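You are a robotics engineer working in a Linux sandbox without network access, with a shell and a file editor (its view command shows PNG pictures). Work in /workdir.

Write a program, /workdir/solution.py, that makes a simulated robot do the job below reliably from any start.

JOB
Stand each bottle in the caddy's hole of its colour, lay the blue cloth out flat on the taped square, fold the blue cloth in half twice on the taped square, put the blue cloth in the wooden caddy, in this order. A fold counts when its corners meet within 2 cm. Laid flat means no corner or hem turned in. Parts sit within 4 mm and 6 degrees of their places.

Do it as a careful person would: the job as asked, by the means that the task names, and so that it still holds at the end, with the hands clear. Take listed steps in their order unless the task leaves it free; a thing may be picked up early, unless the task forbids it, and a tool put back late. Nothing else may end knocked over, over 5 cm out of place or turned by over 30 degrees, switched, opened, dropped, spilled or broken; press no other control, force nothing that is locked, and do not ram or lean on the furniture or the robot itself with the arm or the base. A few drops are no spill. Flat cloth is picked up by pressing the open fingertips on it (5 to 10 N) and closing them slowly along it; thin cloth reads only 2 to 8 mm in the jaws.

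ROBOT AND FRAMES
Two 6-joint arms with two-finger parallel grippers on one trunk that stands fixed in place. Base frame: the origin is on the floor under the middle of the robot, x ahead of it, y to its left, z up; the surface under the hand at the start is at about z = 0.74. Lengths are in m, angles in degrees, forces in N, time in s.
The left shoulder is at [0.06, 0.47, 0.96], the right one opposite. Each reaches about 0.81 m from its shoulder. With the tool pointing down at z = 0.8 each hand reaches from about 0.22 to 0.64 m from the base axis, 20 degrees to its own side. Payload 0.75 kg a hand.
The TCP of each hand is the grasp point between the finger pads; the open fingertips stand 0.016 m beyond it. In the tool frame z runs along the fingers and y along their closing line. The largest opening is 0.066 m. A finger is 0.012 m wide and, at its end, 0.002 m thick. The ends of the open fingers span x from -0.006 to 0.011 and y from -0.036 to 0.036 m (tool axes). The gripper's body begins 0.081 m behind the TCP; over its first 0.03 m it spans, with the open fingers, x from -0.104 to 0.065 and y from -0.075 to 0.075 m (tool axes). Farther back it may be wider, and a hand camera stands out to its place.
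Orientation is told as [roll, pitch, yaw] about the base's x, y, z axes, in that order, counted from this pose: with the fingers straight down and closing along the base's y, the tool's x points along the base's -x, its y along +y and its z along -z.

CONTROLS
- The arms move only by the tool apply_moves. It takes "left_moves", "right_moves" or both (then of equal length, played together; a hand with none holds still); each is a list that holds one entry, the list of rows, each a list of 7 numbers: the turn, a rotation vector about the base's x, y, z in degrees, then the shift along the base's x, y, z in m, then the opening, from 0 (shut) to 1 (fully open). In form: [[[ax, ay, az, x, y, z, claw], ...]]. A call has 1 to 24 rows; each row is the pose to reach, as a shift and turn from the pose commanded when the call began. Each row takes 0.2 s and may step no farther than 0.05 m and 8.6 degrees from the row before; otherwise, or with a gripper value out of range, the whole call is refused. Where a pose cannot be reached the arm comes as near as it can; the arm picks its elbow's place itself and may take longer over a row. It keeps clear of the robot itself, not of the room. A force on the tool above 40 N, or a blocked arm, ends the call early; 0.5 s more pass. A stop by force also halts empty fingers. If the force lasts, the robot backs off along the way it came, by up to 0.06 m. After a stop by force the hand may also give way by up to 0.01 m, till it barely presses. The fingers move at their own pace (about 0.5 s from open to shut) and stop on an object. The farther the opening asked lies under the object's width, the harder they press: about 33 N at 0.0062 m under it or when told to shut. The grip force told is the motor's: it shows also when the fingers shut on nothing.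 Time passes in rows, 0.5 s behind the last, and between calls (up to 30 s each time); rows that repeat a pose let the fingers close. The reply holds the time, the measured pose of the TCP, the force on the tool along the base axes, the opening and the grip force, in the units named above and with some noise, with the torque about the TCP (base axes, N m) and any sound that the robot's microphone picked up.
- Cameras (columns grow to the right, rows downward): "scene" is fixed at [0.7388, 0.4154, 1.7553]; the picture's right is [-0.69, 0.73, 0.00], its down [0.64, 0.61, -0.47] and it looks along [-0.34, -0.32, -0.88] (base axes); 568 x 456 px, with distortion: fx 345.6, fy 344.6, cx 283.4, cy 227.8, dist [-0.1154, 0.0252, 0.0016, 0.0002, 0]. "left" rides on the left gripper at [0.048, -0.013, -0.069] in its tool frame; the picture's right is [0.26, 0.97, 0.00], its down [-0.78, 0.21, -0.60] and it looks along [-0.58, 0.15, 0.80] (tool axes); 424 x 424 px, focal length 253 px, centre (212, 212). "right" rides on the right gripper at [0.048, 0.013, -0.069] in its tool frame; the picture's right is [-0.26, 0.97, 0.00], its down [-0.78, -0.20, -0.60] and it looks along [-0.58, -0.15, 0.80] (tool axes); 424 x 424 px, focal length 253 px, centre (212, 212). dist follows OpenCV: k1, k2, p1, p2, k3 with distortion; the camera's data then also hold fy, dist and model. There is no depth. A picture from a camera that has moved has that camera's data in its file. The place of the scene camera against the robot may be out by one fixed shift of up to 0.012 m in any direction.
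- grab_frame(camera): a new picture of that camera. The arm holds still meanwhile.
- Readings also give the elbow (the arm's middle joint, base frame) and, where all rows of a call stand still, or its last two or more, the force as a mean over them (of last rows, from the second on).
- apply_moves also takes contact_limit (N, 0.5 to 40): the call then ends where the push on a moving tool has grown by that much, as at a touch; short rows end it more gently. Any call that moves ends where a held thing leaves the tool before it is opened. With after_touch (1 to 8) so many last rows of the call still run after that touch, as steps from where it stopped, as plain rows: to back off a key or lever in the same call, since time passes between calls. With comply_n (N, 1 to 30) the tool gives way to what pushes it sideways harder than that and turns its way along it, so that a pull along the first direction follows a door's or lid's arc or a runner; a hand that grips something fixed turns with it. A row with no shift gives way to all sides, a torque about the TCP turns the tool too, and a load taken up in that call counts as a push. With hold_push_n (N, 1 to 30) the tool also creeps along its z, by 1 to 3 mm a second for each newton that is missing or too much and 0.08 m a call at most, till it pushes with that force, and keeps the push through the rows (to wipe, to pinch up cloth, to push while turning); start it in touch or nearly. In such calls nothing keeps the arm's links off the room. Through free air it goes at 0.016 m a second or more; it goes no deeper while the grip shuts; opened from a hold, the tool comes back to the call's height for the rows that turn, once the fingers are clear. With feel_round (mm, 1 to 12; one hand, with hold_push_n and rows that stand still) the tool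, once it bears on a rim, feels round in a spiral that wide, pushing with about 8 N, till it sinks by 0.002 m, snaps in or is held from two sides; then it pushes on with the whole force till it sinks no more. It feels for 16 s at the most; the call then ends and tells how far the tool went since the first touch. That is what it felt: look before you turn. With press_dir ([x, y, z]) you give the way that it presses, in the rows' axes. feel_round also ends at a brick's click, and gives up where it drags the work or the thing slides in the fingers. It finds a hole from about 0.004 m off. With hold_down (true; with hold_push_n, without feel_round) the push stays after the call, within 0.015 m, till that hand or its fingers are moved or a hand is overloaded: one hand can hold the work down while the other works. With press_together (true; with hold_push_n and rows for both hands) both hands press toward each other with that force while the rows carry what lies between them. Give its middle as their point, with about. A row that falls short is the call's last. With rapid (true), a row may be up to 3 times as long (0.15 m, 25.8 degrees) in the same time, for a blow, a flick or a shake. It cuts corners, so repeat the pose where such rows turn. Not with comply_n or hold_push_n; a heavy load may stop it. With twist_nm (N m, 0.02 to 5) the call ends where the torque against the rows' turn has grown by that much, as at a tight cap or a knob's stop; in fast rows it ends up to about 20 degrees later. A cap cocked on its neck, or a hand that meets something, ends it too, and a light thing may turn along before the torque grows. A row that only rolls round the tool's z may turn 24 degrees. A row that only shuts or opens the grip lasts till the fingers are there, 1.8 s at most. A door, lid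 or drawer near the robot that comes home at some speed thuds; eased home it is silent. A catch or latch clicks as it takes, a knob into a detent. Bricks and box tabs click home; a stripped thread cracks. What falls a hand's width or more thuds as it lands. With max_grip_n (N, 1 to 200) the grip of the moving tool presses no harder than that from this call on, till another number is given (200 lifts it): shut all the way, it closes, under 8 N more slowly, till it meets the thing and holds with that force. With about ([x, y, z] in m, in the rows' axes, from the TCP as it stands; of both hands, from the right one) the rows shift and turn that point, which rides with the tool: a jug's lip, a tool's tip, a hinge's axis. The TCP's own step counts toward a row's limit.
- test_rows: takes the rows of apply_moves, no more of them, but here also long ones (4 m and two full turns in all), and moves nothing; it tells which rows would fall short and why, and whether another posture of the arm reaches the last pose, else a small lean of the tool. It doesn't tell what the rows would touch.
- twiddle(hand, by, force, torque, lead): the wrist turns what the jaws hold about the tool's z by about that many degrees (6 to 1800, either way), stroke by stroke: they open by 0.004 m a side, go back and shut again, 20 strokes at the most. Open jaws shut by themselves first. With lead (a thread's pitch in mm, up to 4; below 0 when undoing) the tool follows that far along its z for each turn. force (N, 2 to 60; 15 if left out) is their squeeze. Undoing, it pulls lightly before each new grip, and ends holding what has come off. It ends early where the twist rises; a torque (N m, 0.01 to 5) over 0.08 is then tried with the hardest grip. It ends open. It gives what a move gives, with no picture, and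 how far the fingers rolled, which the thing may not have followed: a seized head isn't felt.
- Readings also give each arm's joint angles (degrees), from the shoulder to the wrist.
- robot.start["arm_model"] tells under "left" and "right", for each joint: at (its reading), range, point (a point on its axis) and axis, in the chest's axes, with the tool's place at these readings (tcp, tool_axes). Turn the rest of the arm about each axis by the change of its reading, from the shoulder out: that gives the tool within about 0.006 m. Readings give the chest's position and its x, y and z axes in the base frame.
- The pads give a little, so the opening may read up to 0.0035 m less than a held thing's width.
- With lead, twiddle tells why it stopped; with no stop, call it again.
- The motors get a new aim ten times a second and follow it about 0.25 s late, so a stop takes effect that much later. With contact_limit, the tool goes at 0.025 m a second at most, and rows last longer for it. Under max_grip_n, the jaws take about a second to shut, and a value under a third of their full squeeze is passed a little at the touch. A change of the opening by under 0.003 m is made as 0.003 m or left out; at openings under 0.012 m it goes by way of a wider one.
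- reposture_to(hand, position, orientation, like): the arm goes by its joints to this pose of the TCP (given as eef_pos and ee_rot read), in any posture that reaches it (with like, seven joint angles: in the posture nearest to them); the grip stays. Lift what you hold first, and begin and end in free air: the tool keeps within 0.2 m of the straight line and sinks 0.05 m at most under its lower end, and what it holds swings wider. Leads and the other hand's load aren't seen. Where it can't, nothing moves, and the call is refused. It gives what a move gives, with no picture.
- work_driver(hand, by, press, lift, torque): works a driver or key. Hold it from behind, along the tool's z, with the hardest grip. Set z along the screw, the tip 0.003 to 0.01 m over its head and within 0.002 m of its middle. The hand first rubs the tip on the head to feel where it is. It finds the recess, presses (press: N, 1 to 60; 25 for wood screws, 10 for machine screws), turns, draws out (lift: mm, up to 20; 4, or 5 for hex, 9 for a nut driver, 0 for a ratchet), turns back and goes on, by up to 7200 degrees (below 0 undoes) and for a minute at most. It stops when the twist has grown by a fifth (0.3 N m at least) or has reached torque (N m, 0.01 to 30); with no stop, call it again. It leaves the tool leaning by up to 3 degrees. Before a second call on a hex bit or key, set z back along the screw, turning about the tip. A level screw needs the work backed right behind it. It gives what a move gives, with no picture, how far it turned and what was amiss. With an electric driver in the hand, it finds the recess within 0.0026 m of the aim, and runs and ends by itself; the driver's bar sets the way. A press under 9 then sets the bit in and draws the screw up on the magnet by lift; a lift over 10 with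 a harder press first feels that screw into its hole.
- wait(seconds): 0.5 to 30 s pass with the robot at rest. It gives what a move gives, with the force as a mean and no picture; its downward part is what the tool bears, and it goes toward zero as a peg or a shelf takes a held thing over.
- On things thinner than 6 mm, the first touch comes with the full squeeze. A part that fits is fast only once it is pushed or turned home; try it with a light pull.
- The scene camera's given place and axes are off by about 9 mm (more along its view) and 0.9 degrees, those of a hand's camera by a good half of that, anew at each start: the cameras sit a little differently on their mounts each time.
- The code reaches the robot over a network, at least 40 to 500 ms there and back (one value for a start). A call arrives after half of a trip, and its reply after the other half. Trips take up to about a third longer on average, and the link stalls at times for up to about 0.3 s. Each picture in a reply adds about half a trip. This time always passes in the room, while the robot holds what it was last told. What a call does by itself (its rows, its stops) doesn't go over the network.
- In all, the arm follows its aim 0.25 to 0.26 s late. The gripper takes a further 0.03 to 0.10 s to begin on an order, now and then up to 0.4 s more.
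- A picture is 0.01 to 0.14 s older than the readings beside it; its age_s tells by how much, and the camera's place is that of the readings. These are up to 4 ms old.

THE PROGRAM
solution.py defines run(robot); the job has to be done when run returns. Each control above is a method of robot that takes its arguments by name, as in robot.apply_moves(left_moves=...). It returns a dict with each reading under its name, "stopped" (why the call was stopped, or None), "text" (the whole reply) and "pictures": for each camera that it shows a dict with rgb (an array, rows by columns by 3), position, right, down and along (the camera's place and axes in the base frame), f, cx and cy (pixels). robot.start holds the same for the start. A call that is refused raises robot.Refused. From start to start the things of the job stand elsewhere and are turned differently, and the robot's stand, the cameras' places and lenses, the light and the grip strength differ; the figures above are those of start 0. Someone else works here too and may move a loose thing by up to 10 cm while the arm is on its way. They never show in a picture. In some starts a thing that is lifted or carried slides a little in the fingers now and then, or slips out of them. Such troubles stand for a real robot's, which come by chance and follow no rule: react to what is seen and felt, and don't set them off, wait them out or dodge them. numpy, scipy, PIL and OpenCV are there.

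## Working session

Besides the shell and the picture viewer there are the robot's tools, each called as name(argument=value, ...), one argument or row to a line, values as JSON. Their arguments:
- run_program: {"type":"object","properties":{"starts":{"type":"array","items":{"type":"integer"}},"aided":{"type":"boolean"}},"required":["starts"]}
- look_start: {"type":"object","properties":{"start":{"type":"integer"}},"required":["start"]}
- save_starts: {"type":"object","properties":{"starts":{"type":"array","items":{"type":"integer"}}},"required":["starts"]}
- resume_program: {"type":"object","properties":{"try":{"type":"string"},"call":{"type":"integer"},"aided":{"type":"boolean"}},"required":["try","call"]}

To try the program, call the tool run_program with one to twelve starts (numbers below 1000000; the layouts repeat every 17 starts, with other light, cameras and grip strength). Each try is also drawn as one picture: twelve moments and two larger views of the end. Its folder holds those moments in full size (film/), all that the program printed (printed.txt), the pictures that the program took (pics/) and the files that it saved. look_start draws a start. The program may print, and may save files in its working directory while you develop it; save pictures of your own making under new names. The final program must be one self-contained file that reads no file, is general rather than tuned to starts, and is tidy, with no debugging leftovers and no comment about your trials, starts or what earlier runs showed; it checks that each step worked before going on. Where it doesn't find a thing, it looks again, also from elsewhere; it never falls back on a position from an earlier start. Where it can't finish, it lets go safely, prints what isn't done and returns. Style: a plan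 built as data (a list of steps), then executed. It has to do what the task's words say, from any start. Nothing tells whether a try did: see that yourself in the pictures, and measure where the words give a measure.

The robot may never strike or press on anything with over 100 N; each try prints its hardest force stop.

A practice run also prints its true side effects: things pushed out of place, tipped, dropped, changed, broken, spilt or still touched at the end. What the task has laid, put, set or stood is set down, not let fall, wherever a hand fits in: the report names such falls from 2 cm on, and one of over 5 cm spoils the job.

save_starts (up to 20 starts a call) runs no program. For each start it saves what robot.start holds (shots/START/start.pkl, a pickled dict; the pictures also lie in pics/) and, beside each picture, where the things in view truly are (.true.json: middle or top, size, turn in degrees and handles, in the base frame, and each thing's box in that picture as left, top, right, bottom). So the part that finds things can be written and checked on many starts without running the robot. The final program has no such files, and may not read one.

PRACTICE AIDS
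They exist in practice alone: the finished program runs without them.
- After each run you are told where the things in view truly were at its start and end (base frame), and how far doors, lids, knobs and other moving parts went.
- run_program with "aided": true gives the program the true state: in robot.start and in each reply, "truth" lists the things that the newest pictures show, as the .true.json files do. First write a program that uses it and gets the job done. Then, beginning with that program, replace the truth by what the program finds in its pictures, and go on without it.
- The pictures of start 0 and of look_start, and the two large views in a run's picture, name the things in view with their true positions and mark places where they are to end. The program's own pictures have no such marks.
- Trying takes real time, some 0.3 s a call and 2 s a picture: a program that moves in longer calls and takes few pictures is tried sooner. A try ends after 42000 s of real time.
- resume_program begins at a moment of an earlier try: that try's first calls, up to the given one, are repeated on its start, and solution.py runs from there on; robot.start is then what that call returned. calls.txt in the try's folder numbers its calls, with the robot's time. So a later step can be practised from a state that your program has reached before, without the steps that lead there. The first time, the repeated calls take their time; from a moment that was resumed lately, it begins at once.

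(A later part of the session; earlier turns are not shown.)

```bash
cd /workdir/dev && cat m4_bottles.py
```

```text
# ---------------------------------------------------------------- handling the bottles

GRIP_HEIGHT, OVER_BOTTLES, LIFT, CARRY = 0.046, 0.14, 0.024, RIM + 0.014
BOTTLE_GRIP, WIDE_OF_BOTTLE = 12.0, 0.054
BOTTLE_BALLS = np.array([(0.018, 0.018), (0.038, 0.018), (0.058, 0.018), (0.08, 0.012), (0.103, 0.007)])
# Where the right hand goes to look over its side of the table: place, height and heading.
LOOKOUTS = (((-0.14, -0.32), 0.31, 25), ((-0.12, -0.52), 0.28, 60), ((-0.1, -0.2), 0.28, -30),
            ((0.0, -0.42), 0.3, 0), ((-0.1, -0.62), 0.3, 0), ((-0.05, -0.05), 0.3, 60))
# Places on the bare square where a fallen bottle may be stood up.
STANDING_ROOM = np.array([(-0.03, -0.11), (-0.12, -0.1), (0.03, -0.15)])


class Bottles:
    """The bottles and the caddy as last seen, and the right hand's work on them."""

    def __init__(self, rig):
        self.rig, self.arm = rig, rig.arms["right"]
        self.caddy, self.loose, self.stood, self.doubted, self.fallen = None, {}, set(), {}, None
        # The bottle in the hand: its colour, and its foot and axis in the hand's frame.
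        self.colour, self.hold = None, None

    def places(self, but=None):
        places = {**self.loose, **{colour: self.caddy.hole(colour) for colour in self.stood}}
        return np.array([place for colour, place in places.items() if colour != but]).reshape(-1, 2)

    def clearance(self, points, but=None):
        """How far points in space stay from the bottles."""
        return min((float((cdist(points, at(place) + BOTTLE_BALLS[:, :1] * UP) - BOTTLE_BALLS[:, 1]).min())
                    for place in self.places(but)), default=1.0)

    def look_from(self, place, height, yaw):
        self.rig.move(leg(right=to(at(place, height), tool(yaw), 1.0)), leg(right=to()))
        return self.rig.look("right")

    def all_stand(self):
        """Looks from more and more places till the caddy and every bottle are found; gives whether all are in it."""
        views, self.fallen = [], None
        for lookout in LOOKOUTS:
            views.append(self.look_from(*lookout))
            if len(views) > 1 and self.understand(views):
                return not self.loose
        for colour in COLOURS:
            if self.caddy and not self.fallen and colour not in {*self.stood, *self.loose}:
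                pose = find_fallen(views, colour, self.caddy, self.places())
                self.fallen = pose and (colour, *pose)
        if not self.loose and not self.fallen:
            raise Trouble("the caddy or a bottle is not to be seen")
        return False

    def find_caddy_again(self):
        self.caddy = find_caddy([self.look_from(*lookout) for lookout in LOOKOUTS[:2]], BOTTLE_GROUND, 0.27) or self.caddy

    def understand(self, views):
        caddy = find_caddy(views, BOTTLE_GROUND, 0.27)
        if caddy is None:
            say("no caddy")  #dev
            return False
        self.caddy = caddy
        self.stood = {colour for colour in COLOURS if stands_in_hole(views[:2], caddy, colour) or stands_in_hole(views, caddy, colour)}
        self.loose = find_bottles(views, BOTTLE_GROUND, 0.32, set(COLOURS) - self.stood, caddy)
        report_bottles(self)  #dev
        return len(self.stood) + len(self.loose) == len(COLOURS)

    def best_yaw(self, place, floor, colour, liked):
        """The heading with which hand and camera keep best clear of the other bottles."""
        def merit(yaw):
            p, R = self.carrying(place, floor, yaw)[:2] if self.holds() else (at(place, floor + GRIP_HEIGHT), tool(yaw))
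            sight = np.linspace(p + R @ (self.arm.mount[0] - TIP), at(place - 0.025 * along(yaw), RIM), 6)
            room = self.clearance(np.vstack([hand_shape(p, R, WIDE_OF_BOTTLE), sight]), colour)
            return min(room, 0.016) - 2e-5 * abs(yaw - liked) - 0.01 * (not self.arm.reaches(p, R))

        return max(self.arm.facing(place) + np.arange(-150, 151, 10), key=merit)

    def close_in(self, colour):
        """Goes over a bottle and makes sure that it has not been moved meanwhile."""
        place = self.loose[colour]
        yaw = self.best_yaw(place, 0.0, colour, self.arm.facing(place) + 40)
        foot, _, score = bottle_near(self.look_from(place, OVER_BOTTLES, yaw), place, self.places(colour))
        say("close", colour, round(yaw), np.round((foot[:2] - place) * 1000, 1), round(score, 2), "true", truth_of(colour, foot[:2]))  #dev
        if score > 0.3 and dist(foot[:2], place) < 0.007:
            self.loose[colour] = (place + foot[:2]) / 2
        elif colour not in self.doubted or dist(self.doubted[colour], place) > 0.005:
            self.doubted[colour] = place
            raise Trouble(f"the {colour} bottle may have been moved")

    def holds(self):
        return self.hold is not None and self.arm.opening > 0.003 and self.arm.grip > BOTTLE_GRIP / 3

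    def held_pose(self, pose=None):
        """The foot and the axis of the held bottle."""
        p, R = pose or self.arm.pose()
        return p + R @ self.hold[0], R @ self.hold[1]

    def look_at_hold(self):
        """Sees how the bottle now sits in the fingers; gives the picture."""
        if not self.holds():
            raise Trouble("the bottle is not in the hand")
        view = self.rig.look("right")
        (p, R), (foot, axis) = view.tool, self.held_pose(view.tool)
        level = (p - foot) @ axis
        if self.arm.opening > 1.6 * BOTTLE_RADIUS:
            guesses = [(level, 0.0025, 0.04), (level, 0.007, 0.14), (level + 0.01, 0.004, 0.05), (SHOULDER, 0.004, 0.05)]
        else:
            guesses = [(CAP_TOP + (0.009 if self.arm.opening < BOTTLE_RADIUS else -0.009), 0.006, 0.08)]
        fits = [fit_bottle([view], foot + (level - guess) * axis, axis, R.T * [[slide], [0.001], [slide]], R.T[:2] * [[tilt], [0.02]])
                for guess, slide, tilt in guesses]
        foot, axis, score = max(fits, key=lambda fit: fit[2] + 0.05 * (fit is fits[0]))
        say("  hold", np.round((foot - self.held_pose(view.tool)[0]) * 1000, 1), np.round(np.degrees(axis[:2]), 1), [round(f[2], 2) for f in fits], "foot", np.round((foot - at([0, 0])) * 1000, 1), "true", truth_of(self.colour, foot[:2]))  #dev
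        if score > 0.35 or len(fits) == 1:
            self.hold = (foot - p) @ R, axis @ R
        return view

    def check_hold(self):
        """Makes sure that the fingers still have the bottle well by its body; gives the picture."""
        view = self.look_at_hold()
        if -self.hold[0] @ self.hold[1] > SHOULDER - 0.008:
            raise Trouble("the bottle has slid down in the fingers")
        return view

    def shut_on(self, colour, foot, axis):
        """Shuts the fingers on the bottle between them."""
        self.rig.settle(["right"])
        for rows in (6, 2, 2, 2):
            self.rig.move(leg(right=to(claw=0.0)), leg(rows=rows, right=to()), max_grip_n=BOTTLE_GRIP)
            if self.arm.grip > BOTTLE_GRIP / 2:
                break
        p, R = self.arm.pose()
        self.colour, self.hold = colour, ((foot - p) @ R * [1, 0, 1], unit(axis @ R * [1, 0, 1]))
        if not self.holds():
            raise Trouble("the fingers have not caught the bottle")

    def grasp(self, colour):
        """Takes hold of a standing bottle and lifts it off the table."""
        place = self.loose[colour]
        self.rig.move(leg(0.02, right=to(at(place, OVER_BOTTLES - 0.015), claw=WIDE_OF_BOTTLE / JAW)),
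                      leg(0.025, right=to(at(place, GRIP_HEIGHT))))
        self.shut_on(colour, at(place), UP)
        self.rig.move(leg(0.008, right=to(self.arm.aim[0] + LIFT * UP)))
        self.check_hold()

    def let_go(self):
        self.hold, p = None, self.arm.aim[0]
        self.rig.move(leg(rows=2, right=to(claw=WIDE_OF_BOTTLE / JAW)), leg(rows=2, right=to()),
                      leg(0.03, right=to(at(p, max(OVER_BOTTLES, p[2] - TABLE)))))

    def carrying(self, place, height, yaw):
        """The hand's goal that has the held bottle upright with its foot that high over a place."""
        foot, axis = self.hold
        R = tool(yaw) @ exp_rot(swing_from(axis, -UP))
        return to(at(place, height) - R @ foot, R)

    def way(self, start, end):
        """Places in a close row from start to end, and the least height at which they clear the other bottles."""
        others = self.places(self.colour)

        def track(via):
            return np.vstack([np.linspace(a, b, 2 + int(dist(a, b) / 0.018))[1:] for a, b in ((start, via), (via, end))])

        def room(via):
            return cdist(track(via), others).min() if len(others) else 1.0

        vias = [via for via in grid((start + end) / 2, 0.2, 0.02) if via[0] > -SQUARE_HALF[0] - 0.015]
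        via = min(vias, key=lambda via: dist(start, via) + dist(via, end) + 30 * max(0.0, 0.054 - room(via)))
        if room(via) > 2 * BOTTLE_RADIUS + 0.008:
            return track(via), CARRY
        return track((start + end) / 2), BOTTLE_HEIGHT + 0.02

    def carry(self, end, yaw):
        """Carries the held bottle as low as the way allows, and looks at it again before it comes over the caddy."""
        start, first_yaw = self.held_pose()[0][:2], self.arm.yaw_of(*self.arm.aim)
        places, height = self.way(start, end)
        stations = list(zip([start, *places], np.linspace(first_yaw, yaw, len(places) + 1)))
        edge = int(self.caddy.covers(places, BOTTLE_RADIUS + 0.008).argmax())
        if edge > 2:
            low = LIFT if height == CARRY else height
            self.rig.move(*(leg(0.02, right=self.carrying(place, low, y)) for place, y in stations[:edge + 1]),
                          leg(0.012, right=self.carrying(stations[edge][0], height, stations[edge][1])))
            self.look_at_hold()
        self.rig.move(*(leg(0.02, right=self.carrying(place, height, y)) for place, y in stations[edge if edge > 2 else 0:]),
                      leg(right=to()), leg(0.01, rows=2, right=self.carrying(end, RIM + 0.007, yaw)))

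    def is_down(self, level):
        """Whether the held bottle is seen to be upright, with its foot under that level."""
        self.look_at_hold()
        foot, axis = self.held_pose()
        return foot[2] < TABLE + level and np.hypot(*axis[:2]) < 0.06

    def insert(self, hole, yaw):
        """Brings the held bottle right over the hole under it, and lowers it to the hole's floor."""
        rig = self.rig
        for attempt in range(12):
            view = self.check_hold()
            found, score = climb(lambda near: ring_score([view], near, 0.001, 0.4), hole, (0.002, 0.0006, 0.0002))
            if score < 0.22:
                raise Trouble("the hole is not under the bottle")
            hole, miss = found, self.held_pose(view.tool)[0] - at(found, RIM + 0.005)
            say("  ring", round(float(score), 2), "miss", np.round(miss * 1000, 1))  #dev
            if np.hypot(*miss[:2]) < 0.0008 + 0.00015 * attempt and miss[2] > -0.005:
                rig.move(leg(0.004, right=to(self.arm.aim[0] - (0.013 + miss[2]) * UP)), free=False)
                show(rig, "entered", "right")  #dev
                if self.arm.force[2] < FRICTION_FORCE + 2.2 + 0.3 * attempt and self.is_down(RIM - 0.004):
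                    rig.move(leg(0.007, right=to(self.arm.aim[0] - (RIM - 0.008 - CADDY_FLOOR) * UP)), free=False)
                    show(rig, "bottom", "right")  #dev
                    if self.is_down(CADDY_FLOOR + 0.007):
                        return
                rig.move(leg(0.008, right=to(self.arm.aim[0] + (TABLE + RIM + 0.005 - self.held_pose(self.arm.aim)[0][2]) * UP)))
                self.check_hold()
            rig.come_anew(right=self.carrying(hole, RIM + 0.005, yaw))
        raise Trouble(f"the {self.colour} bottle does not go into its hole")

    def righting_grip(self, foot, axis):
        """The hand's pose at a fallen bottle from which it can best bring it upright."""
        def merit(option):
            lean, p, R = option
            shape = hand_shape(p, R, WIDE_OF_BOTTLE)
            over = shape[:, 2] - TABLE - self.caddy.surface(shape[:, :2], 0.003) - 0.1 * np.linalg.norm(shape - p, axis=1)
            return min(over.min(), self.clearance(shape) - 0.008, 0.0) - 1e-5 * abs(lean) - (not self.arm.reaches(p, R))

        options = []
        for turn, lean in product(range(0, 360, 30), (0, -25, 25, -50, 50, 56)):
            R = exp_rot(swing_from(UP, axis)) @ tool(heading(axis) + turn, lean)
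            options.append((lean, foot + 0.046 * axis + 0.007 * R[:, 2], R))
        best = max(options, key=merit)
        say("  righting", best[0], round(merit(best), 4), np.round(swing_and_yaw(best[2])[1]))  #dev
        if merit(best) < -0.02:
            raise Trouble("the fallen bottle is out of reach")
        return best[1:]

    def pick_up_fallen(self, colour, foot, axis):
        """Takes hold of a bottle that lies or leans, and stands it on the table."""
        middle = (foot + axis * BOTTLE_HEIGHT / 2)[:2]
        views = [self.look_from(middle, 0.2, self.arm.facing(middle) + turn) for turn in (-35, 35)]
        foot, axis, score = fit_bottle(views, foot, axis, np.eye(3) * 0.005, np.eye(3) * 0.08)
        say("FALLEN", colour, round(score, 2), np.round(foot - at([0, 0]), 3), np.round(axis, 2), truth_of(colour, (foot + axis * 0.054)[:2]))  #dev
        if score < 0.4:
            raise Trouble(f"the {colour} bottle is not where it seemed to be")
        p, R = self.righting_grip(foot, axis)
        over = p - 0.04 * R[:, 2]
        self.rig.move(leg(right=to(at(over, 0.2), R, WIDE_OF_BOTTLE / JAW)), leg(0.03, right=to(over)), leg(0.015, right=to(p)))
        place = max(STANDING_ROOM, key=lambda room: min([0.13, *np.linalg.norm(self.places() - room, axis=1)]))
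        self.loose[colour] = place
        self.shut_on(colour, foot, axis)
        yaw = self.best_yaw(place, 0.0, colour, self.arm.facing(place))
        self.rig.move(leg(0.008, right=to(p + 0.01 * axis + 0.015 * UP)), leg(0.025, right=to(at(p, 0.19))),
                      leg(0.03, right=self.carrying(place, 0.14, yaw)), leg(0.025, right=self.carrying(place, LIFT, yaw)))
        self.set_free()

    def stand_next(self):
        if self.fallen:
            return self.pick_up_fallen(*self.fallen)
        colour = max(self.loose, key=lambda name: self.caddy.hole(name)[1])
        self.close_in(colour)
        self.grasp(colour)
        hole = self.caddy.hole(colour)
        yaw = self.best_yaw(hole, CADDY_FLOOR, colour, 90)
        self.carry(hole, yaw)
        self.insert(hole, yaw)
        self.let_go()

    def set_free(self):
        """Stands a held bottle on its place on the table, and lifts the open hand clear."""
        self.rig.move(leg(rows=2, right=to()), free=False)
        if self.holds():
            self.look_at_hold()
            place, yaw = self.loose[self.colour], self.arm.yaw_of(*self.arm.aim)
            if dist(self.held_pose()[0][:2], place) > 0.02:
                yaw = self.best_yaw(place, 0.0, self.colour, yaw)
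                self.carry(place, yaw)
                self.look_at_hold()
            self.rig.move(leg(0.008, right=self.carrying(place, -0.001, yaw)), free=False)
        self.let_go()
```

```bash
cd /workdir/dev && sed -n 345,455p m1_core.py
```

```text
        for _ in range(3):
            errors, base = self.errors, misfit()
            slopes = []
            for step in np.eye(33) * 1e-5:
                self.errors = errors + step
                slopes.append((misfit() - base) / 1e-5)
            slopes = np.array(slopes)
            self.information = information + slopes @ weight @ slopes.T
            self.evidence = evidence + slopes @ weight @ (errors @ slopes - base)
            self.errors = np.linalg.solve(self.information, self.evidence)


class Arm:
    """One arm: its kinematics and what it was last told."""

    def __init__(self, name, start, calibration):
        self.name, self.side, self.calibration = name, SIDE[name], calibration
        self.share = slice(0, 15) if name == "left" else slice(15, 30)
        model = start["arm_model"][name]
        origin, axes = np.array(start["chest position"]), np.array(start["chest axes"])
        self.zero = np.array(model["at"])[JOINTS]
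        self.limits = np.array(model["range"], float)[JOINTS].T
        self.limits[0, 2] = LEAST_BEND
        self.pivots = origin + np.array(model["point"])[JOINTS] @ axes
        self.axes = unit(np.array(model["axis"])[JOINTS] @ axes)
        self.home = (origin + np.array(model["tcp"]) @ axes,
                     Rotation.from_matrix((np.array(model["tool_axes"]) @ axes).T).as_matrix())
        self.wrist = -TIP - UP * ((self.home[0] - self.pivots[4]) @ self.home[1][:, 2])
        self.mount_known, self.calibrations = False, 0
        self.q = self.zero.copy()
        self.read(start)
        view = View(start["pictures"][name])
        p, R = self.forward(self.q)[:2]
        self.mount = ((view.p - p) @ R, R.T @ view.R)
        self.claw = min(1.0, self.opening / JAW)
        self.resume()

    @property
    def errors(self):
        return self.calibration.errors[self.share]

    @property
    def shoulder(self):
        origin, axes = self.calibration.stand()
        return origin + axes @ (self.pivots[1] + self.errors[6:9])

    def forward(self, q):
        """The TCP's place, axes and Jacobian as the motors tell them."""
        turns = exp_rot(self.axes * np.radians(q - self.zero)[:, None])
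        R, shift, pivots, axes = np.eye(3), np.zeros(3), [], []
        for turn, pivot, axis in zip(turns, self.pivots, self.axes):
            pivots.append(R @ pivot + shift)
            axes.append(R @ axis)
            R = R @ turn
            shift = pivots[-1] - R @ pivot
        p = R @ self.home[0] + shift
        return p, R @ self.home[1], np.vstack([np.cross(axes, p - np.array(pivots)).T, np.array(axes).T])

    def inverse(self, p, R, q):
        """Joint angles near q for that TCP pose, and by how much they miss it."""
        weight = np.array([1, 1, 1, 0.2, 0.2, 0.2])
        for _ in range(40):
            p_now, R_now, jacobian = self.forward(q)
            miss = np.r_[p - p_now, log_rot(R @ R_now.T)] * weight
            if np.linalg.norm(miss) < 1e-4:
                break
            jacobian = jacobian * weight[:, None]
            step = np.degrees(np.linalg.solve(jacobian.T @ jacobian + 2e-5 * np.eye(6), jacobian.T @ miss))
            q = np.clip(q + step * min(1.0, 15 / np.abs(step).max()), *self.limits)
        return q, float(np.linalg.norm(miss))

    def true_tcp(self, q):
        p, R = self.forward(q + np.degrees(self.errors[:6]))[:2]
        origin, axes = self.calibration.stand()
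        return origin + axes @ (p + self.errors[6:9]), axes @ R

    def pose(self, q=None):
        """Where the fingertips truly are."""
        p, R = self.true_tcp(self.q if q is None else q)
        return p + R @ TIP, R

    def solve(self, p, R, q=None):
        """The motor readings (near q) that bring the fingertips to that pose, and by how much they miss it."""
        facing, offsets = self.facing(p), np.degrees(self.errors[:6])
        usual = np.array([-self.side * facing, 30, 75, 0, 70, self.side * wrap(swing_and_yaw(R)[1] - facing)])
        origin, axes = self.calibration.stand()
        goal = (p - R @ TIP - origin) @ axes - self.errors[6:9], axes.T @ R
        best = self.inverse(*goal, usual if q is None else q + offsets)
        if q is not None and best[1] > 0.003:
            best = min(best, self.inverse(*goal, usual), key=lambda found: found[1])
        return best[0] - offsets, best[1]

    def overreach(self, p, R):
        return dist(p + R @ self.wrist, self.shoulder) - SPAN

    def eased(self, p, R):
        """The axes R, tilted outward just as far as the arm's length needs."""
        across = np.r_[along(self.facing(p) - 90), 0]

        def excess(angle):
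            return self.overreach(p, exp_rot(across * angle) @ R)

        if excess(0.0) <= 0:
            return R
        return exp_rot(across * (brentq(excess, 0.0, 1.0, xtol=1e-4) if excess(1.0) < 0 else 1.0)) @ R

    def facing(self, p):
        return heading(np.asarray(p)[:2] - self.shoulder[:2])

    def yaw_of(self, p, R):
        """The hand's heading, counted so that it never passes the wrist's end."""
```

```bash
cd /workdir/dev && sed -n 1,290p m5_cloth.py
```

```text
# ---------------------------------------------------------------- handling the cloth

TUNE = dict(bites=(0.023, 0.028), insets=(0.016, 0.035), tip_bite=0.03, fold="Q", theta=22, stow_bite=0.034, sweep=1.0, leans=(30, -22), forces=(14, 18, 22), ridge2=0.039)
HOVER, HANG = 0.09, 0.37
INSET, PRESS, CLOTH_GRIP, LAYER = 0.016, 7.0, 16.0, 0.002
# A ridge is pinched up this wide and this far from the cloth's edge; with two layers in it, it reads thicker than DOUBLE.
RIDGE, RIDGE_INSET, DOUBLE = 0.039, 0.02, 0.003
# Where the left hand goes to look for the cloth, and the right hand likewise: place and heading.
SEARCH = (((-0.05, 0.3), 0), ((-0.05, 0.12), -30), ((-0.08, 0.5), 40))


def overlooking(hand):
    return to([-0.08, SIDE[hand] * 0.21, TABLE + 0.35], tool(-SIDE[hand] * 90, 10), 1.0)


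def tilted(R, way, degrees):
    """The axes R with the wrist swung toward the heading way."""
    return exp_rot(np.radians(degrees) * np.r_[along(way + 90), 0]) @ R


class Pinch:
    """Where and how a hand presses its open fingertips down, inset from a place on the cloth's edge."""

    def __init__(self, arm, edge, outward, inset, opening, yaw, lean, layers):
        self.arm, self.hand, self.edge, self.outward, self.inset = arm, arm.name, edge, outward, inset
        self.opening, self.yaw, self.lean, self.layers = opening, yaw, lean, layers
        self.R, self.vertex, self.berth = tool(yaw, lean), None, 0.0
        # How hard it presses, how far the hand follows the outer finger, and how thick the catch must read.
        self.force, self.sweep, self.least = PRESS, 0.0, 0.0004

    @property
    def place(self):
        return self.edge - self.inset * self.outward

    @cached_property
    def shape(self):
        return hand_shape(at(self.place), self.R, self.opening)

    @property
    def awkwardness(self):
        return abs(self.lean) / 20 + max(0.0, abs(wrap(self.yaw - self.arm.facing(self.place))) - 100) / 40


class EdgePinch(Pinch):
    """One fingertip on the table beside the cloth's edge, the other bite inside it. sense: which finger is outside."""

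    def __init__(self, arm, edge, outward, bite, sense, lean, layers=1, vertex=None, margin=0.02):
        opening = min(JAW, bite + margin)
        super().__init__(arm, edge, outward, bite - opening / 2, opening, heading(outward) - 90 * sense, lean, layers)
        self.R, self.bite, self.sense, self.vertex = tilted(self.R, heading(outward), 1 + layers), bite, sense, vertex


class RidgePinch(Pinch):
    """Both fingertips on the cloth, on either side of a line that is to become a fold."""

    def __init__(self, arm, edge, outward, yaw, lean, layers, width=RIDGE):
        super().__init__(arm, edge, outward, RIDGE_INSET, width, yaw, lean, layers)
        self.berth = 0.02


def easiest(pinches):
    if not pinches:
        raise Trouble("the cloth is out of reach")
    return min(pinches, key=lambda pinch: pinch.awkwardness)


class Carry:
    """The hands that hold the cloth, moved as one. way: the heading across the held edge or ridge."""

    def __init__(self, arms, way, stretch=0.0):
        self.middle, self.way = np.mean([arm.aim[0][:2] for arm in arms], 0), way
        self.holds = {}
        for arm in arms:
            offset = np.r_[arm.aim[0][:2] - self.middle, 0]
            self.holds[arm.name] = offset + stretch / 2 * unit(offset), arm.aim[1]

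    def leg(self, middle, height, way, tilt=0.0, step=0.025):
        turn = exp_rot(np.radians(way - self.way) * UP)
        return leg(step, **{hand: to(at(middle, height) + turn @ offset, tilted(turn @ R, way, tilt))
                            for hand, (offset, R) in self.holds.items()})

    def hoist(self, height, goal, way, tilt=0.0):
        """The legs that lift the cloth till it hangs free, and swing it round to a place."""
        shares = np.linspace(0, 1, 5)
        return [self.leg(self.middle, 0.5 * height, self.way),
                *(self.leg(self.middle + s * (goal - self.middle), height, self.way + s * (way - self.way), s * tilt) for s in shares),
                leg(rows=2, **{hand: to() for hand in self.holds})]


class Cloth:
    """Both hands' work on the cloth."""

    def __init__(self, rig, bottles):
        self.rig, self.bottles, self.arms = rig, bottles, rig.arms
        self.chance = np.random.default_rng(START)
        self.seen, self.seen_at = None, None
        self.spreads, self.near_misses, self.thin_ridges, self.flat_sides = 0, 0, 0, CLOTH

    # Looking.

    def outline(self):
        """The cloth on and around the square, seen anew if a hand has moved since."""
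        if self.seen_at != self.rig.moves:
            self.rig.move(leg(**{hand: overlooking(hand) for hand in HANDS}), leg(rows=2, left=to(), right=to()))
            self.seen, self.seen_at = Outline([self.rig.look(hand) for hand in HANDS]), self.rig.moves
            report_cloth(self.seen)  #dev
        return self.seen

    def find(self):
        """The cloth wherever it lies."""
        heap = Outline([self.rig.look("scene")], (0.05, 0.0), 0.65)
        for place, yaw in SEARCH:
            if heap.area > HEAP_AREA:
                break
            self.rig.move(leg(**{h: to(at(np.array(place) * [1, SIDE[h]], 0.35), tool(SIDE[h] * yaw), 1.0) for h in HANDS}),
                          leg(left=to(), right=to()))
            heap = max((Outline([self.rig.look(h)], (0.05, 0.0), 0.65) for h in HANDS), key=lambda found: found.area)
        if heap.area < HEAP_AREA:
            raise Trouble("the blue cloth is not to be seen")
        return heap

    def aim_anew(self, pinch):
        """Corrects a pinch by a look from close above."""
        near = Outline([self.rig.look(pinch.hand)], pinch.place, 0.16)
        SPY.log[-1]["tag"] = "hover"  #dev
        if pinch.vertex is not None:
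            shifts = [v.place - pinch.vertex.place for v in near.vertices if v.outward @ pinch.vertex.outward > 0.8]
            shift = min(shifts, key=np.linalg.norm, default=np.ones(2))
            if np.linalg.norm(shift) < 0.018:
                pinch.edge = pinch.edge + shift
                say("   vertex shift", pinch.hand, np.round(shift * 1000, 1))  #dev
                return
        steps = np.arange(0.025, -0.025, -0.001)
        inside = [step for step in steps if near.found and near.depth(pinch.edge + step * pinch.outward) > 0]
        say("   edge shift", pinch.hand, np.round(inside[:1], 3))  #dev
        if not inside or inside[0] == steps[0]:
            raise Trouble("the cloth's edge is not where it was")
        pinch.edge = pinch.edge + inside[0] * pinch.outward

    # Pinching.

    def pinches(self, hand, edge, outward, bite, senses=(1, -1), **more):
        """The pinches at an edge that the arm can make clear of the caddy and its bottles."""
        options = [EdgePinch(self.arms[hand], edge, outward, bite, sense, lean, **more)
                   for sense, lean in product(senses, (0, 8, 16, 24, 32, -8, -16))]
        return [pinch for pinch in options if pinch.place[0] > TABLE_EDGE + 0.02 and self.is_clear(pinch.shape)
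                and all(pinch.arm.reaches(at(pinch.place, height), pinch.R) for height in (0, 0.04))]

    def is_clear(self, shape):
        caddy, low = self.bottles.caddy, shape[shape[:, 2] < TABLE + RIM + 0.008, :2]
        return self.bottles.clearance(shape) > 0.012 and not (caddy.covers(low, 0.008) & ~caddy.in_tray(low, -0.008)).any()

    def holds(self, hand):
        return self.arms[hand].claw < 0.01 and self.arms[hand].opening > 0.0004

    def check_holds(self, hands):
        if not all(self.holds(hand) for hand in hands):
            raise Trouble("the cloth is not in the fingers")

    def approach(self, *pinches):
        """Goes over the places to pinch and looks at them again."""
        self.rig.move(leg(**{p.hand: to(at(p.place + p.berth * p.outward, HOVER), p.R, 1.0) for p in pinches}),
                      leg(**{p.hand: to() for p in pinches}))
        for pinch in pinches:
            self.aim_anew(pinch)

    def persist(self, *legs, **options):
        """Plays the legs; the robot takes cloth that settles in the fingers for a thing that is lost."""
        for _ in range(3):
            try:
                return self.rig.move(*legs, **options)
            except Stopped as stop:
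                if "left the tool" not in str(stop):
                    raise
                legs = legs[-1:]

    def take(self, *pinches):
        """Presses the open fingertips down, shuts them slowly and lifts a little."""
        rig, hands = self.rig, [pinch.hand for pinch in pinches]

        def goals(height=0.0, shut=0.0, push=None):
            floors = {p: p.layers * LAYER / 2 + CADDY_FLOOR * self.bottles.caddy.in_tray(p.place) for p in pinches}
            return {p.hand: to(at(p.place - p.sweep * shut * p.opening / 2 * p.outward, floors[p] + height), p.R,
                               (1 - shut) * p.opening / JAW, push[p.hand] if push else 0.0) for p in pinches}

        rig.move(leg(0.03, **goals(0.02)), leg(0.01, **goals(0.007)))
        rig.settle(hands, 0.0015)
        rig.move(leg(**goals()), free=False)
        push = rig.press({p.hand: p.force for p in pinches})
        start = {p.hand: (p.arm.pose()[0], p.arm.force[2]) for p in pinches}  #dev
        self.persist(leg(rows=5, **goals(0.0, 1 - 0.013 / min(p.opening for p in pinches), push)), free=False, max_grip_n=200)
        push = {p.hand: push[p.hand] * PRESS / p.force for p in pinches}
        self.persist(leg(**goals(0.0, 1.0, push)), leg(rows=2, **goals(0.0, 1.0, push)), free=False, max_grip_n=CLOTH_GRIP)
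        for p in pinches:  #dev
            say("   shut", p.hand, "lean", p.lean, "op", round(p.arm.opening * 1000, 1), "grip", p.arm.grip, "off", np.round((start[p.hand][0] - at(p.place)) * 1000, 1), "slid", np.round((p.arm.pose()[0] - start[p.hand][0])[:2] * 1000, 1), "F", start[p.hand][1], p.arm.force[2])  #dev
        if not all(p.arm.opening > p.least for p in pinches):
            [rig.look(h, "missed") for h in hands]  #dev
            rig.move(leg(rows=5, **goals(push=push)), leg(**goals(push=push)), leg(0.015, **goals(0.03)), free=False)
            raise Trouble("the fingers have not caught the cloth")
        self.persist(leg(0.012, rows=2, **{h: to(at(self.arms[h].pose()[0], 0.026), claw=0.0) for h in hands}))
        for pinch in pinches:  #dev
            rig.look(pinch.hand, "up"); report_hold(pinch)  #dev
        self.check_holds(hands)

    def let_go(self, hands):
        """Opens the fingers a little and draws them off the cloth, the way they point."""
        def drawn(back, rise, more):
            return {h: to(self.arms[h].aim[0] - back * self.arms[h].pose()[1][:, 2] + rise * UP,
                          claw=(self.arms[h].opening + more) / JAW) for h in hands}

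        say("   set", cloth_mm(), spread_of(), "tilt", [np.round(np.degrees(np.arcsin(self.arms[h].pose()[1][:2, 2]))).tolist() for h in hands])  #dev
        self.rig.move(leg(rows=2, **drawn(0, 0.002, 0.012)), leg(**{h: to() for h in hands}), leg(0.012, **drawn(0.035, 0.002, 0.012)),
                      leg(0.03, **drawn(0.05, 0.06, 0.028)), free=False)
        [self.rig.look(h, "off") for h in hands]  #dev

    def heap_on_square(self, hand):
        """Carries the cloth that hangs from one hand to the square, and draws it out there."""
        mirror = [1, SIDE[hand]]
        self.rig.move(leg(0.03, **{hand: to(at(self.arms[hand].aim[0], 0.3))}), leg(**{OTHER[hand]: resting(OTHER[hand])}),
                      leg(**{hand: to(at(np.array([-0.1, -0.05]) * mirror, 0.27), tool(-45 * SIDE[hand]))}),
                      leg(0.035, **{hand: to(at(np.array([0.03, 0.05]) * mirror, 0.05))}),
                      leg(0.03, **{hand: to(at(np.array([0.07, 0.08]) * mirror, 0.02))}))
        self.let_go([hand])

    def set_free(self):
        """Lays down what the hands still hold, and lifts them off."""
        holding = [hand for hand in HANDS if self.holds(hand)]
        places = {hand: self.arms[hand].aim[0] for hand in HANDS}
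        empty = {h: to(at(places[h], max(0.14, places[h][2] - TABLE)), claw=1.0) for h in HANDS if h not in holding}
        if empty:
            self.rig.move(leg(rows=2, **{h: to(claw=max(self.arms[h].claw, 0.5)) for h in empty}), leg(0.03, **empty))
        if len(holding) == 1 and (places[holding[0]][2] > TABLE + 0.1 or (np.abs(places[holding[0]][:2]) > SQUARE_HALF).any()):
            self.heap_on_square(holding[0])
        elif holding:
            middle = np.mean([places[h][:2] for h in holding], 0)
            shift = np.clip(middle, -0.08, 0.08) - middle
            self.rig.move(leg(0.03, **{h: to(places[h] + np.r_[shift / 2, 0]) for h in holding}),
                          leg(0.03, **{h: to(at(places[h][:2] + shift, 0.015)) for h in holding}), free=False)
            self.let_go(holding)

    def draw_in(self, carry, length, y, glide, tilt):
        """Lets the hanging cloth down beyond the table's edge and draws it in; the edge smooths its lower corners."""
        self.rig.look("scene", "hang"); say("   hang", cloth_mm(), spread_of())  #dev
        self.check_holds(HANDS)
        stations = ((-0.03, length - 0.005), (-0.012, length - 0.04), (0.2 * length, 0.45 * length),
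                    (0.45 * length, 0.27 * length), (length - 0.008, glide))
        return [carry.leg([TABLE_EDGE + x, y], height, 0, tilt, 0.008 + length / 14) for x, height in stations]

    # Bringing it to the square.

    def middle_pinch(self, heap):
        """A pinch with both fingertips on the cloth, as near its middle as may be."""
        spots = [spot for spot in grid(heap.centre, 0.16, 0.02) if heap.depth(spot) > 0.012]
        for spot in sorted(spots, key=lambda spot: dist(spot, heap.centre)):
            hand = HANDS[int(spot[1] < 0)]
            ways = [along(self.arms[hand].facing(spot) + 90 + turn) for turn in (0, -45, 45)]
            options = [pinch for way in ways for pinch in self.pinches(hand, spot + 0.013 * way, way, 0.046, [1], layers=2)]
            if options:
                return easiest(options)
        raise Trouble("the cloth is out of reach")

    def fetch(self):
        """Takes the cloth by its middle and lays it on the square."""
        pinch = self.middle_pinch(self.find())
        for height in (0.22, 0.14):
            hand = pinch.hand
            self.rig.move(leg(**{hand: to(at(pinch.place, height), pinch.R, 1.0), OTHER[hand]: resting(OTHER[hand])}), leg(**{hand: to()}))
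            heap = Outline([self.rig.look(hand)], pinch.place, 0.22)
            if not heap.found:
                raise Trouble("the cloth is not where it was")
            pinch = self.middle_pinch(heap)
        say("FETCH", pinch.hand, pinch.place)  #dev
        self.rig.move(leg(**{pinch.hand: to(at(pinch.place, HOVER), pinch.R, 1.0)}))
        self.take(pinch)
        self.heap_on_square(pinch.hand)

    # Opening it up.

    def trail(self, hand):
        """Lets the cloth hang from one hand and draws it out across the square; the other hand then looks."""
        other, side = OTHER[hand], SIDE[hand]
        start, end = np.array([-0.18, -0.14 * side]), np.array([0.11, 0.17 * side])
        way = unit(end - start)
        R = tool(heading(way) - 90 * side)
        self.rig.move(leg(**{hand: to(at((self.arms[hand].aim[0][:2] + start) / 2, 0.25)), other: resting(other)}),
                      leg(**{hand: to(at(start, HANG), R)}), leg(rows=3, **{hand: to()}),
                      leg(0.035, **{hand: to(at(end - 0.11 * way, 0.04))}), leg(0.03, **{hand: to(at(end, 0.02))}))
        self.check_holds([hand])
        self.rig.move(leg(**{other: overlooking(other)}), leg(**{other: to()}))
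        outline = Outline([self.rig.look(other)])
```

```bash
cd /workdir/dev && sed -n 290,528p m5_cloth.py; cat m6_plan.py e10.py
```

```text
        outline = Outline([self.rig.look(other)])
        SPY.log[-1]["tag"] = "trail"  #dev
        return outline

    def tip_pinches(self, hand, vertex):
        """The pinches at a pointed place, each with how little it is liked."""
        return [(pinch.awkwardness + abs(turn) / 25 + 1.5 * (pinch.sense != SIDE[hand]), pinch) for turn in (0, -25, 25)
                for pinch in self.pinches(hand, vertex.place, along(heading(vertex.outward) + turn), TUNE["tip_bite"], vertex=vertex)]

    def first_hold(self, outline):
        options = [(min(vertex.unlike_corner, 6.0) + cost / 2 + self.chance.random(), pinch)
                   for vertex in sorted(outline.vertices, key=lambda v: v.unlike_corner)[:5]
                   for hand in HANDS for cost, pinch in self.tip_pinches(hand, vertex)]
        return min(options, key=lambda option: option[0], default=(0, None))[1]

    def second_hold(self, holder, outline):
        """Where the free hand takes the trailing cloth, and how long the trail is."""
        p, R = holder.pose()
        length = np.linalg.norm(outline.points - p[:2], axis=1).max() if outline.found else 0.0
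        options = []
        for vertex in outline.vertices:
            span, flaw = dist(vertex.place, p[:2]), min(vertex.unlike_corner, 4.0) / 2
            dislike = flaw + 60 * (length - span)
            if length > 0.29:
                dislike = min(dislike + 1.5, 2 * flaw + 60 * max(0.0, span - 0.265) + 100 * max(0.0, 0.21 - span))
            if dislike < 6:
                options += [(dislike + cost / 3, pinch) for cost, pinch in self.tip_pinches(OTHER[holder.name], vertex)
                            if cdist(pinch.shape, hand_shape(p, R)).min() > 0.035]
        if not options:
            raise Trouble("the trailing cloth shows no tip to take")
        return min(options, key=lambda option: option[0])[1], length

    def open_up(self, held):
        """Passes the cloth from hand to hand by its lowest tip till both hold it far apart, and lays it out."""
        say("OPEN UP", held.hand, np.round(held.edge, 3), round(held.vertex.unlike_corner, 1))  #dev
        self.rig.move(leg(**{OTHER[held.hand]: resting(OTHER[held.hand])}))
        self.approach(held)
        self.take(held)
        for passes in range(4):
            second, length = self.second_hold(held.arm, self.trail(held.hand))
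            report_hold(held); say("TRAIL", round(length, 3), (np.round(second.edge, 3), round(dist(second.edge, held.arm.pose()[0][:2]), 3), round(second.vertex.angle), round(second.vertex.unlike_corner, 1)))  #dev
            self.approach(second)
            self.take(second)
            if length > 0.24 or passes == 3:
                break
            self.let_go([held.hand])
            held = second
        carry = self.hang_taut(dict.fromkeys(HANDS, tool(0)), 0.36)
        self.rig.move(*self.draw_in(carry, 0.25, 0.0, 0.04, 0), carry.leg([0.11, 0], 0.03, 0), free=False)
        self.let_go(HANDS)

    def hang_taut(self, axes, widest):
        """Lets the cloth hang between both hands beyond the table's edge, and draws them apart till it is taut."""
        rig, arms = self.rig, self.arms
        left, right = (arms[h].pose()[0][:2] for h in HANDS)
        width, turn, goal = dist(left, right) - 0.01, wrap(heading(left - right) - 90), np.array([TABLE_EDGE - 0.025, 0.0])

        def pair(middle, height, share=1.0):
            goals = {}
            for h in HANDS:
                p = at(middle + SIDE[h] * width / 2 * along(90 + (1 - share) * turn), height)
                spin = arms[h].yaw_of(at(goal), axes[h]) - arms[h].yaw_of(*arms[h].aim)
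                goals[h] = to(p, between((*arms[h].aim, 0, 0), (p, axes[h], 0, 0), [share], spin)[0][1])
            return goals

        rig.move(leg(0.03, **pair((left + right) / 2, 0.14, 0.0)), leg(**pair((left + right) / 4 + 0.3 * goal, 0.24, 0.5)),
                 leg(**pair(0.6 * goal, 0.3)), leg(**pair(goal, 0.29)))
        while width < widest:
            self.check_holds(HANDS)
            width += 0.012
            rig.move(leg(rows=2, **pair(goal, 0.29)), free=False)
            reached = dist(*(arms[h].pose()[0] for h in HANDS))
            say("   stretch", round(width, 3), round(reached, 3), [arms[h].force.tolist() for h in HANDS], [arms[h].opening for h in HANDS])  #dev
            if reached < width - 0.009:
                return Carry(arms.values(), 0, reached - 0.001 - width)
        return Carry(arms.values(), 0)

    def hem_pinches(self, left, right, outward, bite, inset):
        """The best two pinches for the hem between two corners, with how little they are liked; or None."""
        options = []
        for hand, corner, other in (("left", left, right), ("right", right, left)):
            inward = unit(other.place - corner.place)
            sense = 1 if wrap(heading(outward) - heading(inward)) > 0 else -1
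            options.append(self.pinches(hand, corner.place + inset * inward, outward, bite, [sense], vertex=corner if inset == INSET else None))
        pairs = [(sum(abs(pinch.lean - 16) / 30 for pinch in pair), pair) for pair in product(*options)
                 if cdist(pair[0].shape, pair[1].shape).min() > 0.045]
        return min(pairs, key=lambda option: option[0], default=None)

    def best_hem(self, outline):
        """The two pinches for the likeliest hem that the hands can take, or None."""
        options, bite = [], self.chance.choice(TUNE["bites"])
        inset = self.chance.choice(TUNE["insets"]) if outline.area > 0.6 * CLOTH.prod() else INSET
        self.inset = inset
        for doubt, first, second in sorted(outline.hems(), key=lambda hem: hem[0])[:6]:
            outward = along(heading(second.place - first.place) - 90)
            best = self.hem_pinches(*sorted((first, second), key=lambda vertex: -vertex.place[1]), outward, bite, inset)
            say("  hem", round(doubt, 1), np.round(first.place, 3), np.round(second.place, 3), best and (round(best[0], 1), [p.lean for p in best[1]]))  #dev
            if best:
                options.append((doubt + best[0] / 2 + (1 + self.spreads) * self.chance.random(), best[1]))
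        return min(options, key=lambda option: option[0], default=(0, None))[1]

    def spread(self, pair):
        """Takes the cloth by the ends of one hem and lays it out."""
        say("SPREAD", round(self.inset * 1000), "bite", pair[0].bite, "sense", pair[0].sense, [np.round(p.edge, 3) for p in pair])  #dev
        self.approach(*pair)
        self.take(*pair)
        carry = self.hang_taut({p.hand: tool(-90 * SIDE[p.hand], max(p.lean, 8)) for p in pair}, 0.277 - 2 * self.inset)
        depth = np.clip(CLOTH.sum() - dist(*(arm.pose()[0] for arm in self.arms.values())) - 2 * self.inset, *CLOTH)
        end = depth - CLOTH.mean() / 2 - pair[0].bite - 0.005
        self.rig.move(*self.draw_in(carry, 0.25, 0.0, 0.045, 25), carry.leg([end - 0.008, 0], 0.045, 0, 25, 0.02),
                      carry.leg([end, 0], 0.035, 0, 25, 0.012), free=False)
        [self.rig.look(h, "laid") for h in HANDS]  #dev
        self.let_go(HANDS)

    def is_flat(self):
        outline, slack = self.outline(), 0.007 + 0.001 * min(self.near_misses, 4)
        flat = outline.found and outline.is_spread(slack) and outline.gaps.max() < 0.005 + slack and outline.is_on_square()
        if flat:
            self.flat_sides = outline.sides
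        return flat

    def flatten(self):
        """Does the next thing toward a cloth that lies flat on the square."""
        outline = self.outline()
        if outline.area < HEAP_AREA or np.abs(outline.centre).max() > SQUARE_HALF.min():
            return self.fetch()
        self.near_misses += outline.is_spread(0.015)
        pair = (self.spreads < 4 or outline.is_spread(0.015)) and outline.area > 0.42 * CLOTH.prod() and self.best_hem(outline)
        self.spreads = self.spreads + 1 if pair else 0
        if pair:
            return self.spread(pair)
        held = self.first_hold(outline)
        return self.open_up(held) if held else self.fetch()

    # Folding: the line of the fold is pinched up and lifted, so that the two halves hang together.

    def fold_once(self):
        say("FOLD 1", TUNE["fold"])  #dev
        outline = self.outline()
        near_right, far_right, far_left, near_left = outline.box
        left, right = (near_left + far_left) / 2, (near_right + far_right) / 2
        across = unit(left - right)
        leans = {"P": (0, 24), "Q": (16, 16)}[TUNE["fold"]]
        pair = (RidgePinch(self.arms["left"], left, across, heading(-across), leans[0], 1),
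                RidgePinch(self.arms["right"], right, -across, heading(across), leans[1], 1))
        self.approach(*pair)
        self.take(*pair)
        length, ahead = (outline.sides[0] - RIDGE) / 2, outline.sides[0] / 4 - RIDGE / 2 + 0.004
        if TUNE["fold"] == "P":
            carry, way = Carry(self.arms.values(), heading(across) + 90, 0.004), 120
            end = np.array([-0.015, 0.02]) + ahead * along(way)
            self.rig.move(*carry.hoist(length + 0.025, end - 0.16 * along(way), way))
            self.rig.look("scene", "hang"); say("   hang", cloth_mm(), spread_of())  #dev
            self.check_holds(HANDS)
            stations = ((0.16, length + 0.012, 0), (0.07, length - 0.016, 0), (0.05, 0.68 * length, 6), (0.018, 0.3 * length, 16), (0, 0.008, 20))
            self.rig.move(*(carry.leg(end - back * along(way), height, way, tilt, 0.016) for back, height, tilt in stations), free=False)
        else:
            carry, way = Carry(self.arms.values(), heading(across) - 90, 0.004), -TUNE["theta"]
            centre = np.array([-0.166 + 0.064 * np.cos(np.radians(way)) - 0.137 * np.sin(np.radians(way)), -0.022])
            end, on = centre + ahead * along(way), np.array([TABLE_EDGE + length, -0.025])
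            self.rig.move(*carry.hoist(0.14, np.array([TABLE_EDGE - 0.033, on[1]]), 0, 25))
            self.rig.move(*self.draw_in(carry, length, on[1], 0.02, 25),
                          *(carry.leg(on + s * (end - on), 0.02, s * way, 25, 0.018) for s in (0.3, 0.6, 0.94)),
                          carry.leg(end, 0.008, way, 25, 0.008), free=False)
        self.let_go(HANDS)

    def is_folded(self, parts):
        outline = self.outline()
        excess = np.sort(outline.sides) - np.sort(self.flat_sides / parts) if outline.found else np.ones(2)
        return (np.abs(excess) < 0.013).all() and outline.area > 0.85 * outline.sides.prod()

    def is_halved(self):
        return self.is_folded([2, 1])

    def fold_twice(self):
        outline = self.outline()
        middles = (outline.box + np.roll(outline.box, 1, 0)) / 2
        ends = middles[::2] if dist(*middles[::2]) < dist(*middles[1::2]) else middles[1::2]
        left, right = sorted(ends, key=lambda end: end @ [1, -1])
        across = unit(left - right)
        width = TUNE["ridge2"]
        pair = (RidgePinch(self.arms["left"], left, across, heading(-across), TUNE["leans"][0], 2, width),
                RidgePinch(self.arms["right"], right, -across, heading(-across), TUNE["leans"][1], 2, width))
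        hems = pair[TUNE["fold"] == "P"]
        hems.force = TUNE["forces"][min(self.thin_ridges, 2)]
        if self.thin_ridges < 2:
            hems.least = DOUBLE
        say("FOLD 2", np.round(left, 3), np.round(right, 3), round(heading(-across)), hems.force)  #dev
        self.approach(*pair)
        self.thin_ridges += 1
        self.take(*pair)
        self.thin_ridges = 0
        length, carry = (outline.sides.max() - width) / 2, Carry(self.arms.values(), heading(across) - 90, 0.004)
        self.rig.move(*carry.hoist(length + 0.03, np.array([TABLE_EDGE - 0.033, 0.0]), 0, 25))
        self.rig.move(*self.draw_in(carry, length, 0.0, 0.022, 25), carry.leg([-0.006, 0], 0.022, 0, 25, 0.018),
                      carry.leg([0, 0], 0.011, 0, 25, 0.008), free=False)
        self.let_go(HANDS)

    def is_quartered(self):
        return self.is_folded([2, 2])

    # Putting it away.

    def stow(self):
        """Takes the folded cloth by its last fold and draws it over the caddy's rim into the tray."""
        say("STOW")  #dev
        outline, caddy = self.outline(), self.bottles.caddy
        near_right, far_right, far_left, near_left = outline.box
        edge, outward = (far_left + far_right) / 2, unit(far_right - near_right)
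        pinch = easiest(self.pinches("right", edge, outward, TUNE["stow_bite"], [-1], layers=4, margin=0.01))
        pinch.sweep = TUNE["sweep"]
        self.rig.move(leg(left=resting("left")))
        self.approach(pinch)
        self.take(pinch)
        length, way = outline.sides[0] - pinch.bite, caddy.yaw - 90
        carry = Carry([pinch.arm], heading(outward))

        def station(advance, height, tilt, step=0.016):
            return carry.leg(caddy.tray + advance * along(way), height, way, tilt, step)

        # The bend that takes the cloth, trailing on the table, to the front of the tray.
        ends = np.array([carry.middle, carry.middle + 0.07 * outward, caddy.tray - 0.33 * along(way), caddy.tray - 0.2 * along(way)])
        bend = [carry.leg(np.array([(1 - s) ** 3, 3 * s * (1 - s) ** 2, 3 * s * s * (1 - s), s ** 3]) @ ends, 0.028,
                          carry.way + (way - carry.way) * s ** 1.5, min(25, 80 * s), 0.016) for s in np.linspace(0.1, 1, 10)]
        self.rig.move(*bend, station(-0.15, RIM + 0.033, 25))
        self.rig.look("scene", "hang"); self.rig.look("right", "hangr"); say("   hang", cloth_mm(), spread_of())  #dev
        self.check_holds(["right"])
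        self.rig.move(station(-0.09, RIM + 0.033, 25), station(-0.03, 0.042, 25), station(length / 2 - 0.016, 0.03, 25),
                      station(length / 2 - 0.008, CADDY_FLOOR + 0.01, 25, 0.008), free=False)
        self.let_go(["right"])

    def is_stowed(self):
        if self.seen_at == self.rig.moves and self.is_quartered() and self.outline().is_on_square():
            return False
        caddy = self.bottles.caddy
        self.rig.move(leg(right=to(at(caddy.tray, 0.2), tool(caddy.yaw), 1.0)), leg(rows=2, right=to()))
        outline = Outline([self.rig.look("right")], caddy.tray, 0.2, CADDY_FLOOR + 4 * LAYER)
        SPY.log[-1]["tag"] = "end"; say("END", cloth_mm(), spread_of(), outline.found and (np.round(outline.sides, 3), np.round(outline.gaps, 3)))  #dev
        return outline.area > HEAP_AREA and caddy.in_tray(outline.points, 0.004).all()
# ---------------------------------------------------------------- the plan

class Step(NamedTuple):
    """One part of the job. act is repeated till is_done sees its result; set_free tidies up after a mishap."""

    name: str
    is_done: Callable
    act: Callable
    set_free: Callable
    tries: int
    # Whether the step can only begin on what the one before it has left.
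    builds_on_last: bool = False


def make_plan(rig):
    bottles = Bottles(rig)
    cloth = Cloth(rig, bottles)
    return [
        Step("find the taped square", rig.has_bearings, rig.get_bearings, rig.rest, 3),
        Step("stand each bottle in its hole", bottles.all_stand, bottles.stand_next, bottles.set_free, 20),
        Step("lay the cloth flat on the square", cloth.is_flat, cloth.flatten, cloth.set_free, TUNE.get("rounds", 40)),
        Step("fold the cloth in half", cloth.is_halved, cloth.fold_once, cloth.set_free, 8, True),
        Step("fold the cloth in half again", cloth.is_quartered, cloth.fold_twice, cloth.set_free, 8, True),
        Step("put the cloth in the caddy", cloth.is_stowed, cloth.stow, cloth.set_free, 6, True),
        Step("take the hands clear", rig.is_resting, rig.rest, rig.rest, 2),
    ]


def execute(plan, mishaps):
    """Works through the plan, going back where an earlier result is lost; gives the steps left undone."""
    index, tries = 0, [0] * len(plan)
    while index < len(plan):
        step = plan[index]
        try:
            if step.is_done():
                say("DONE", step.name); SPY.save()  #dev
                index += 1
                continue
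            if step.builds_on_last and not plan[index - 1].is_done():
                index -= 1
                continue
            if tries[index] < step.tries and not TUNE.get("late", bool)():
                step.act()
        except mishaps as mishap:
            print(f"{step.name}: {mishap}")
            say("MISHAP", step.name, mishap)  #dev
            for _ in range(3):
                with suppress(*mishaps):
                    step.set_free()
                    break
        tries[index] += 1
        if tries[index] > step.tries:
            break
    return plan[index:]


def run(robot):
    rig, mishaps = Rig(robot), (Trouble, robot.Refused)
    undone = execute(make_plan(rig), mishaps)
    if undone:
        with suppress(*mishaps):
            rig.rest()
    print("Not done: " + "; ".join(step.name for step in undone) if undone else "All steps are done.")
@harness
def run(robot):
    V, t0 = int(os.environ.get("V", START)), time.time()
    TUNE.update(tip_bite=[0.03, 0.042][V // 2 % 2], fold="QP"[V % 2], forces=[(14, 20, 20), (20, 14, 20), (17, 24, 20)][V % 3], ridge2=[0.039, 0.039, 0.05][V // 4 % 3],
                sweep=[1.0, 0.6][V // 6 % 2], rounds=30, late=lambda: time.time() - t0 > 5000)
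    say(TUNE)
    rig, mishaps = Rig(robot), (Trouble, robot.Refused)
    plan = make_plan(rig)
    undone = execute(plan, mishaps)
    while not undone and not TUNE["late"]() and not os.environ.get("V"):
        say("AGAIN")
        undone = execute(plan[2:], mishaps)
    rig.rest()
```

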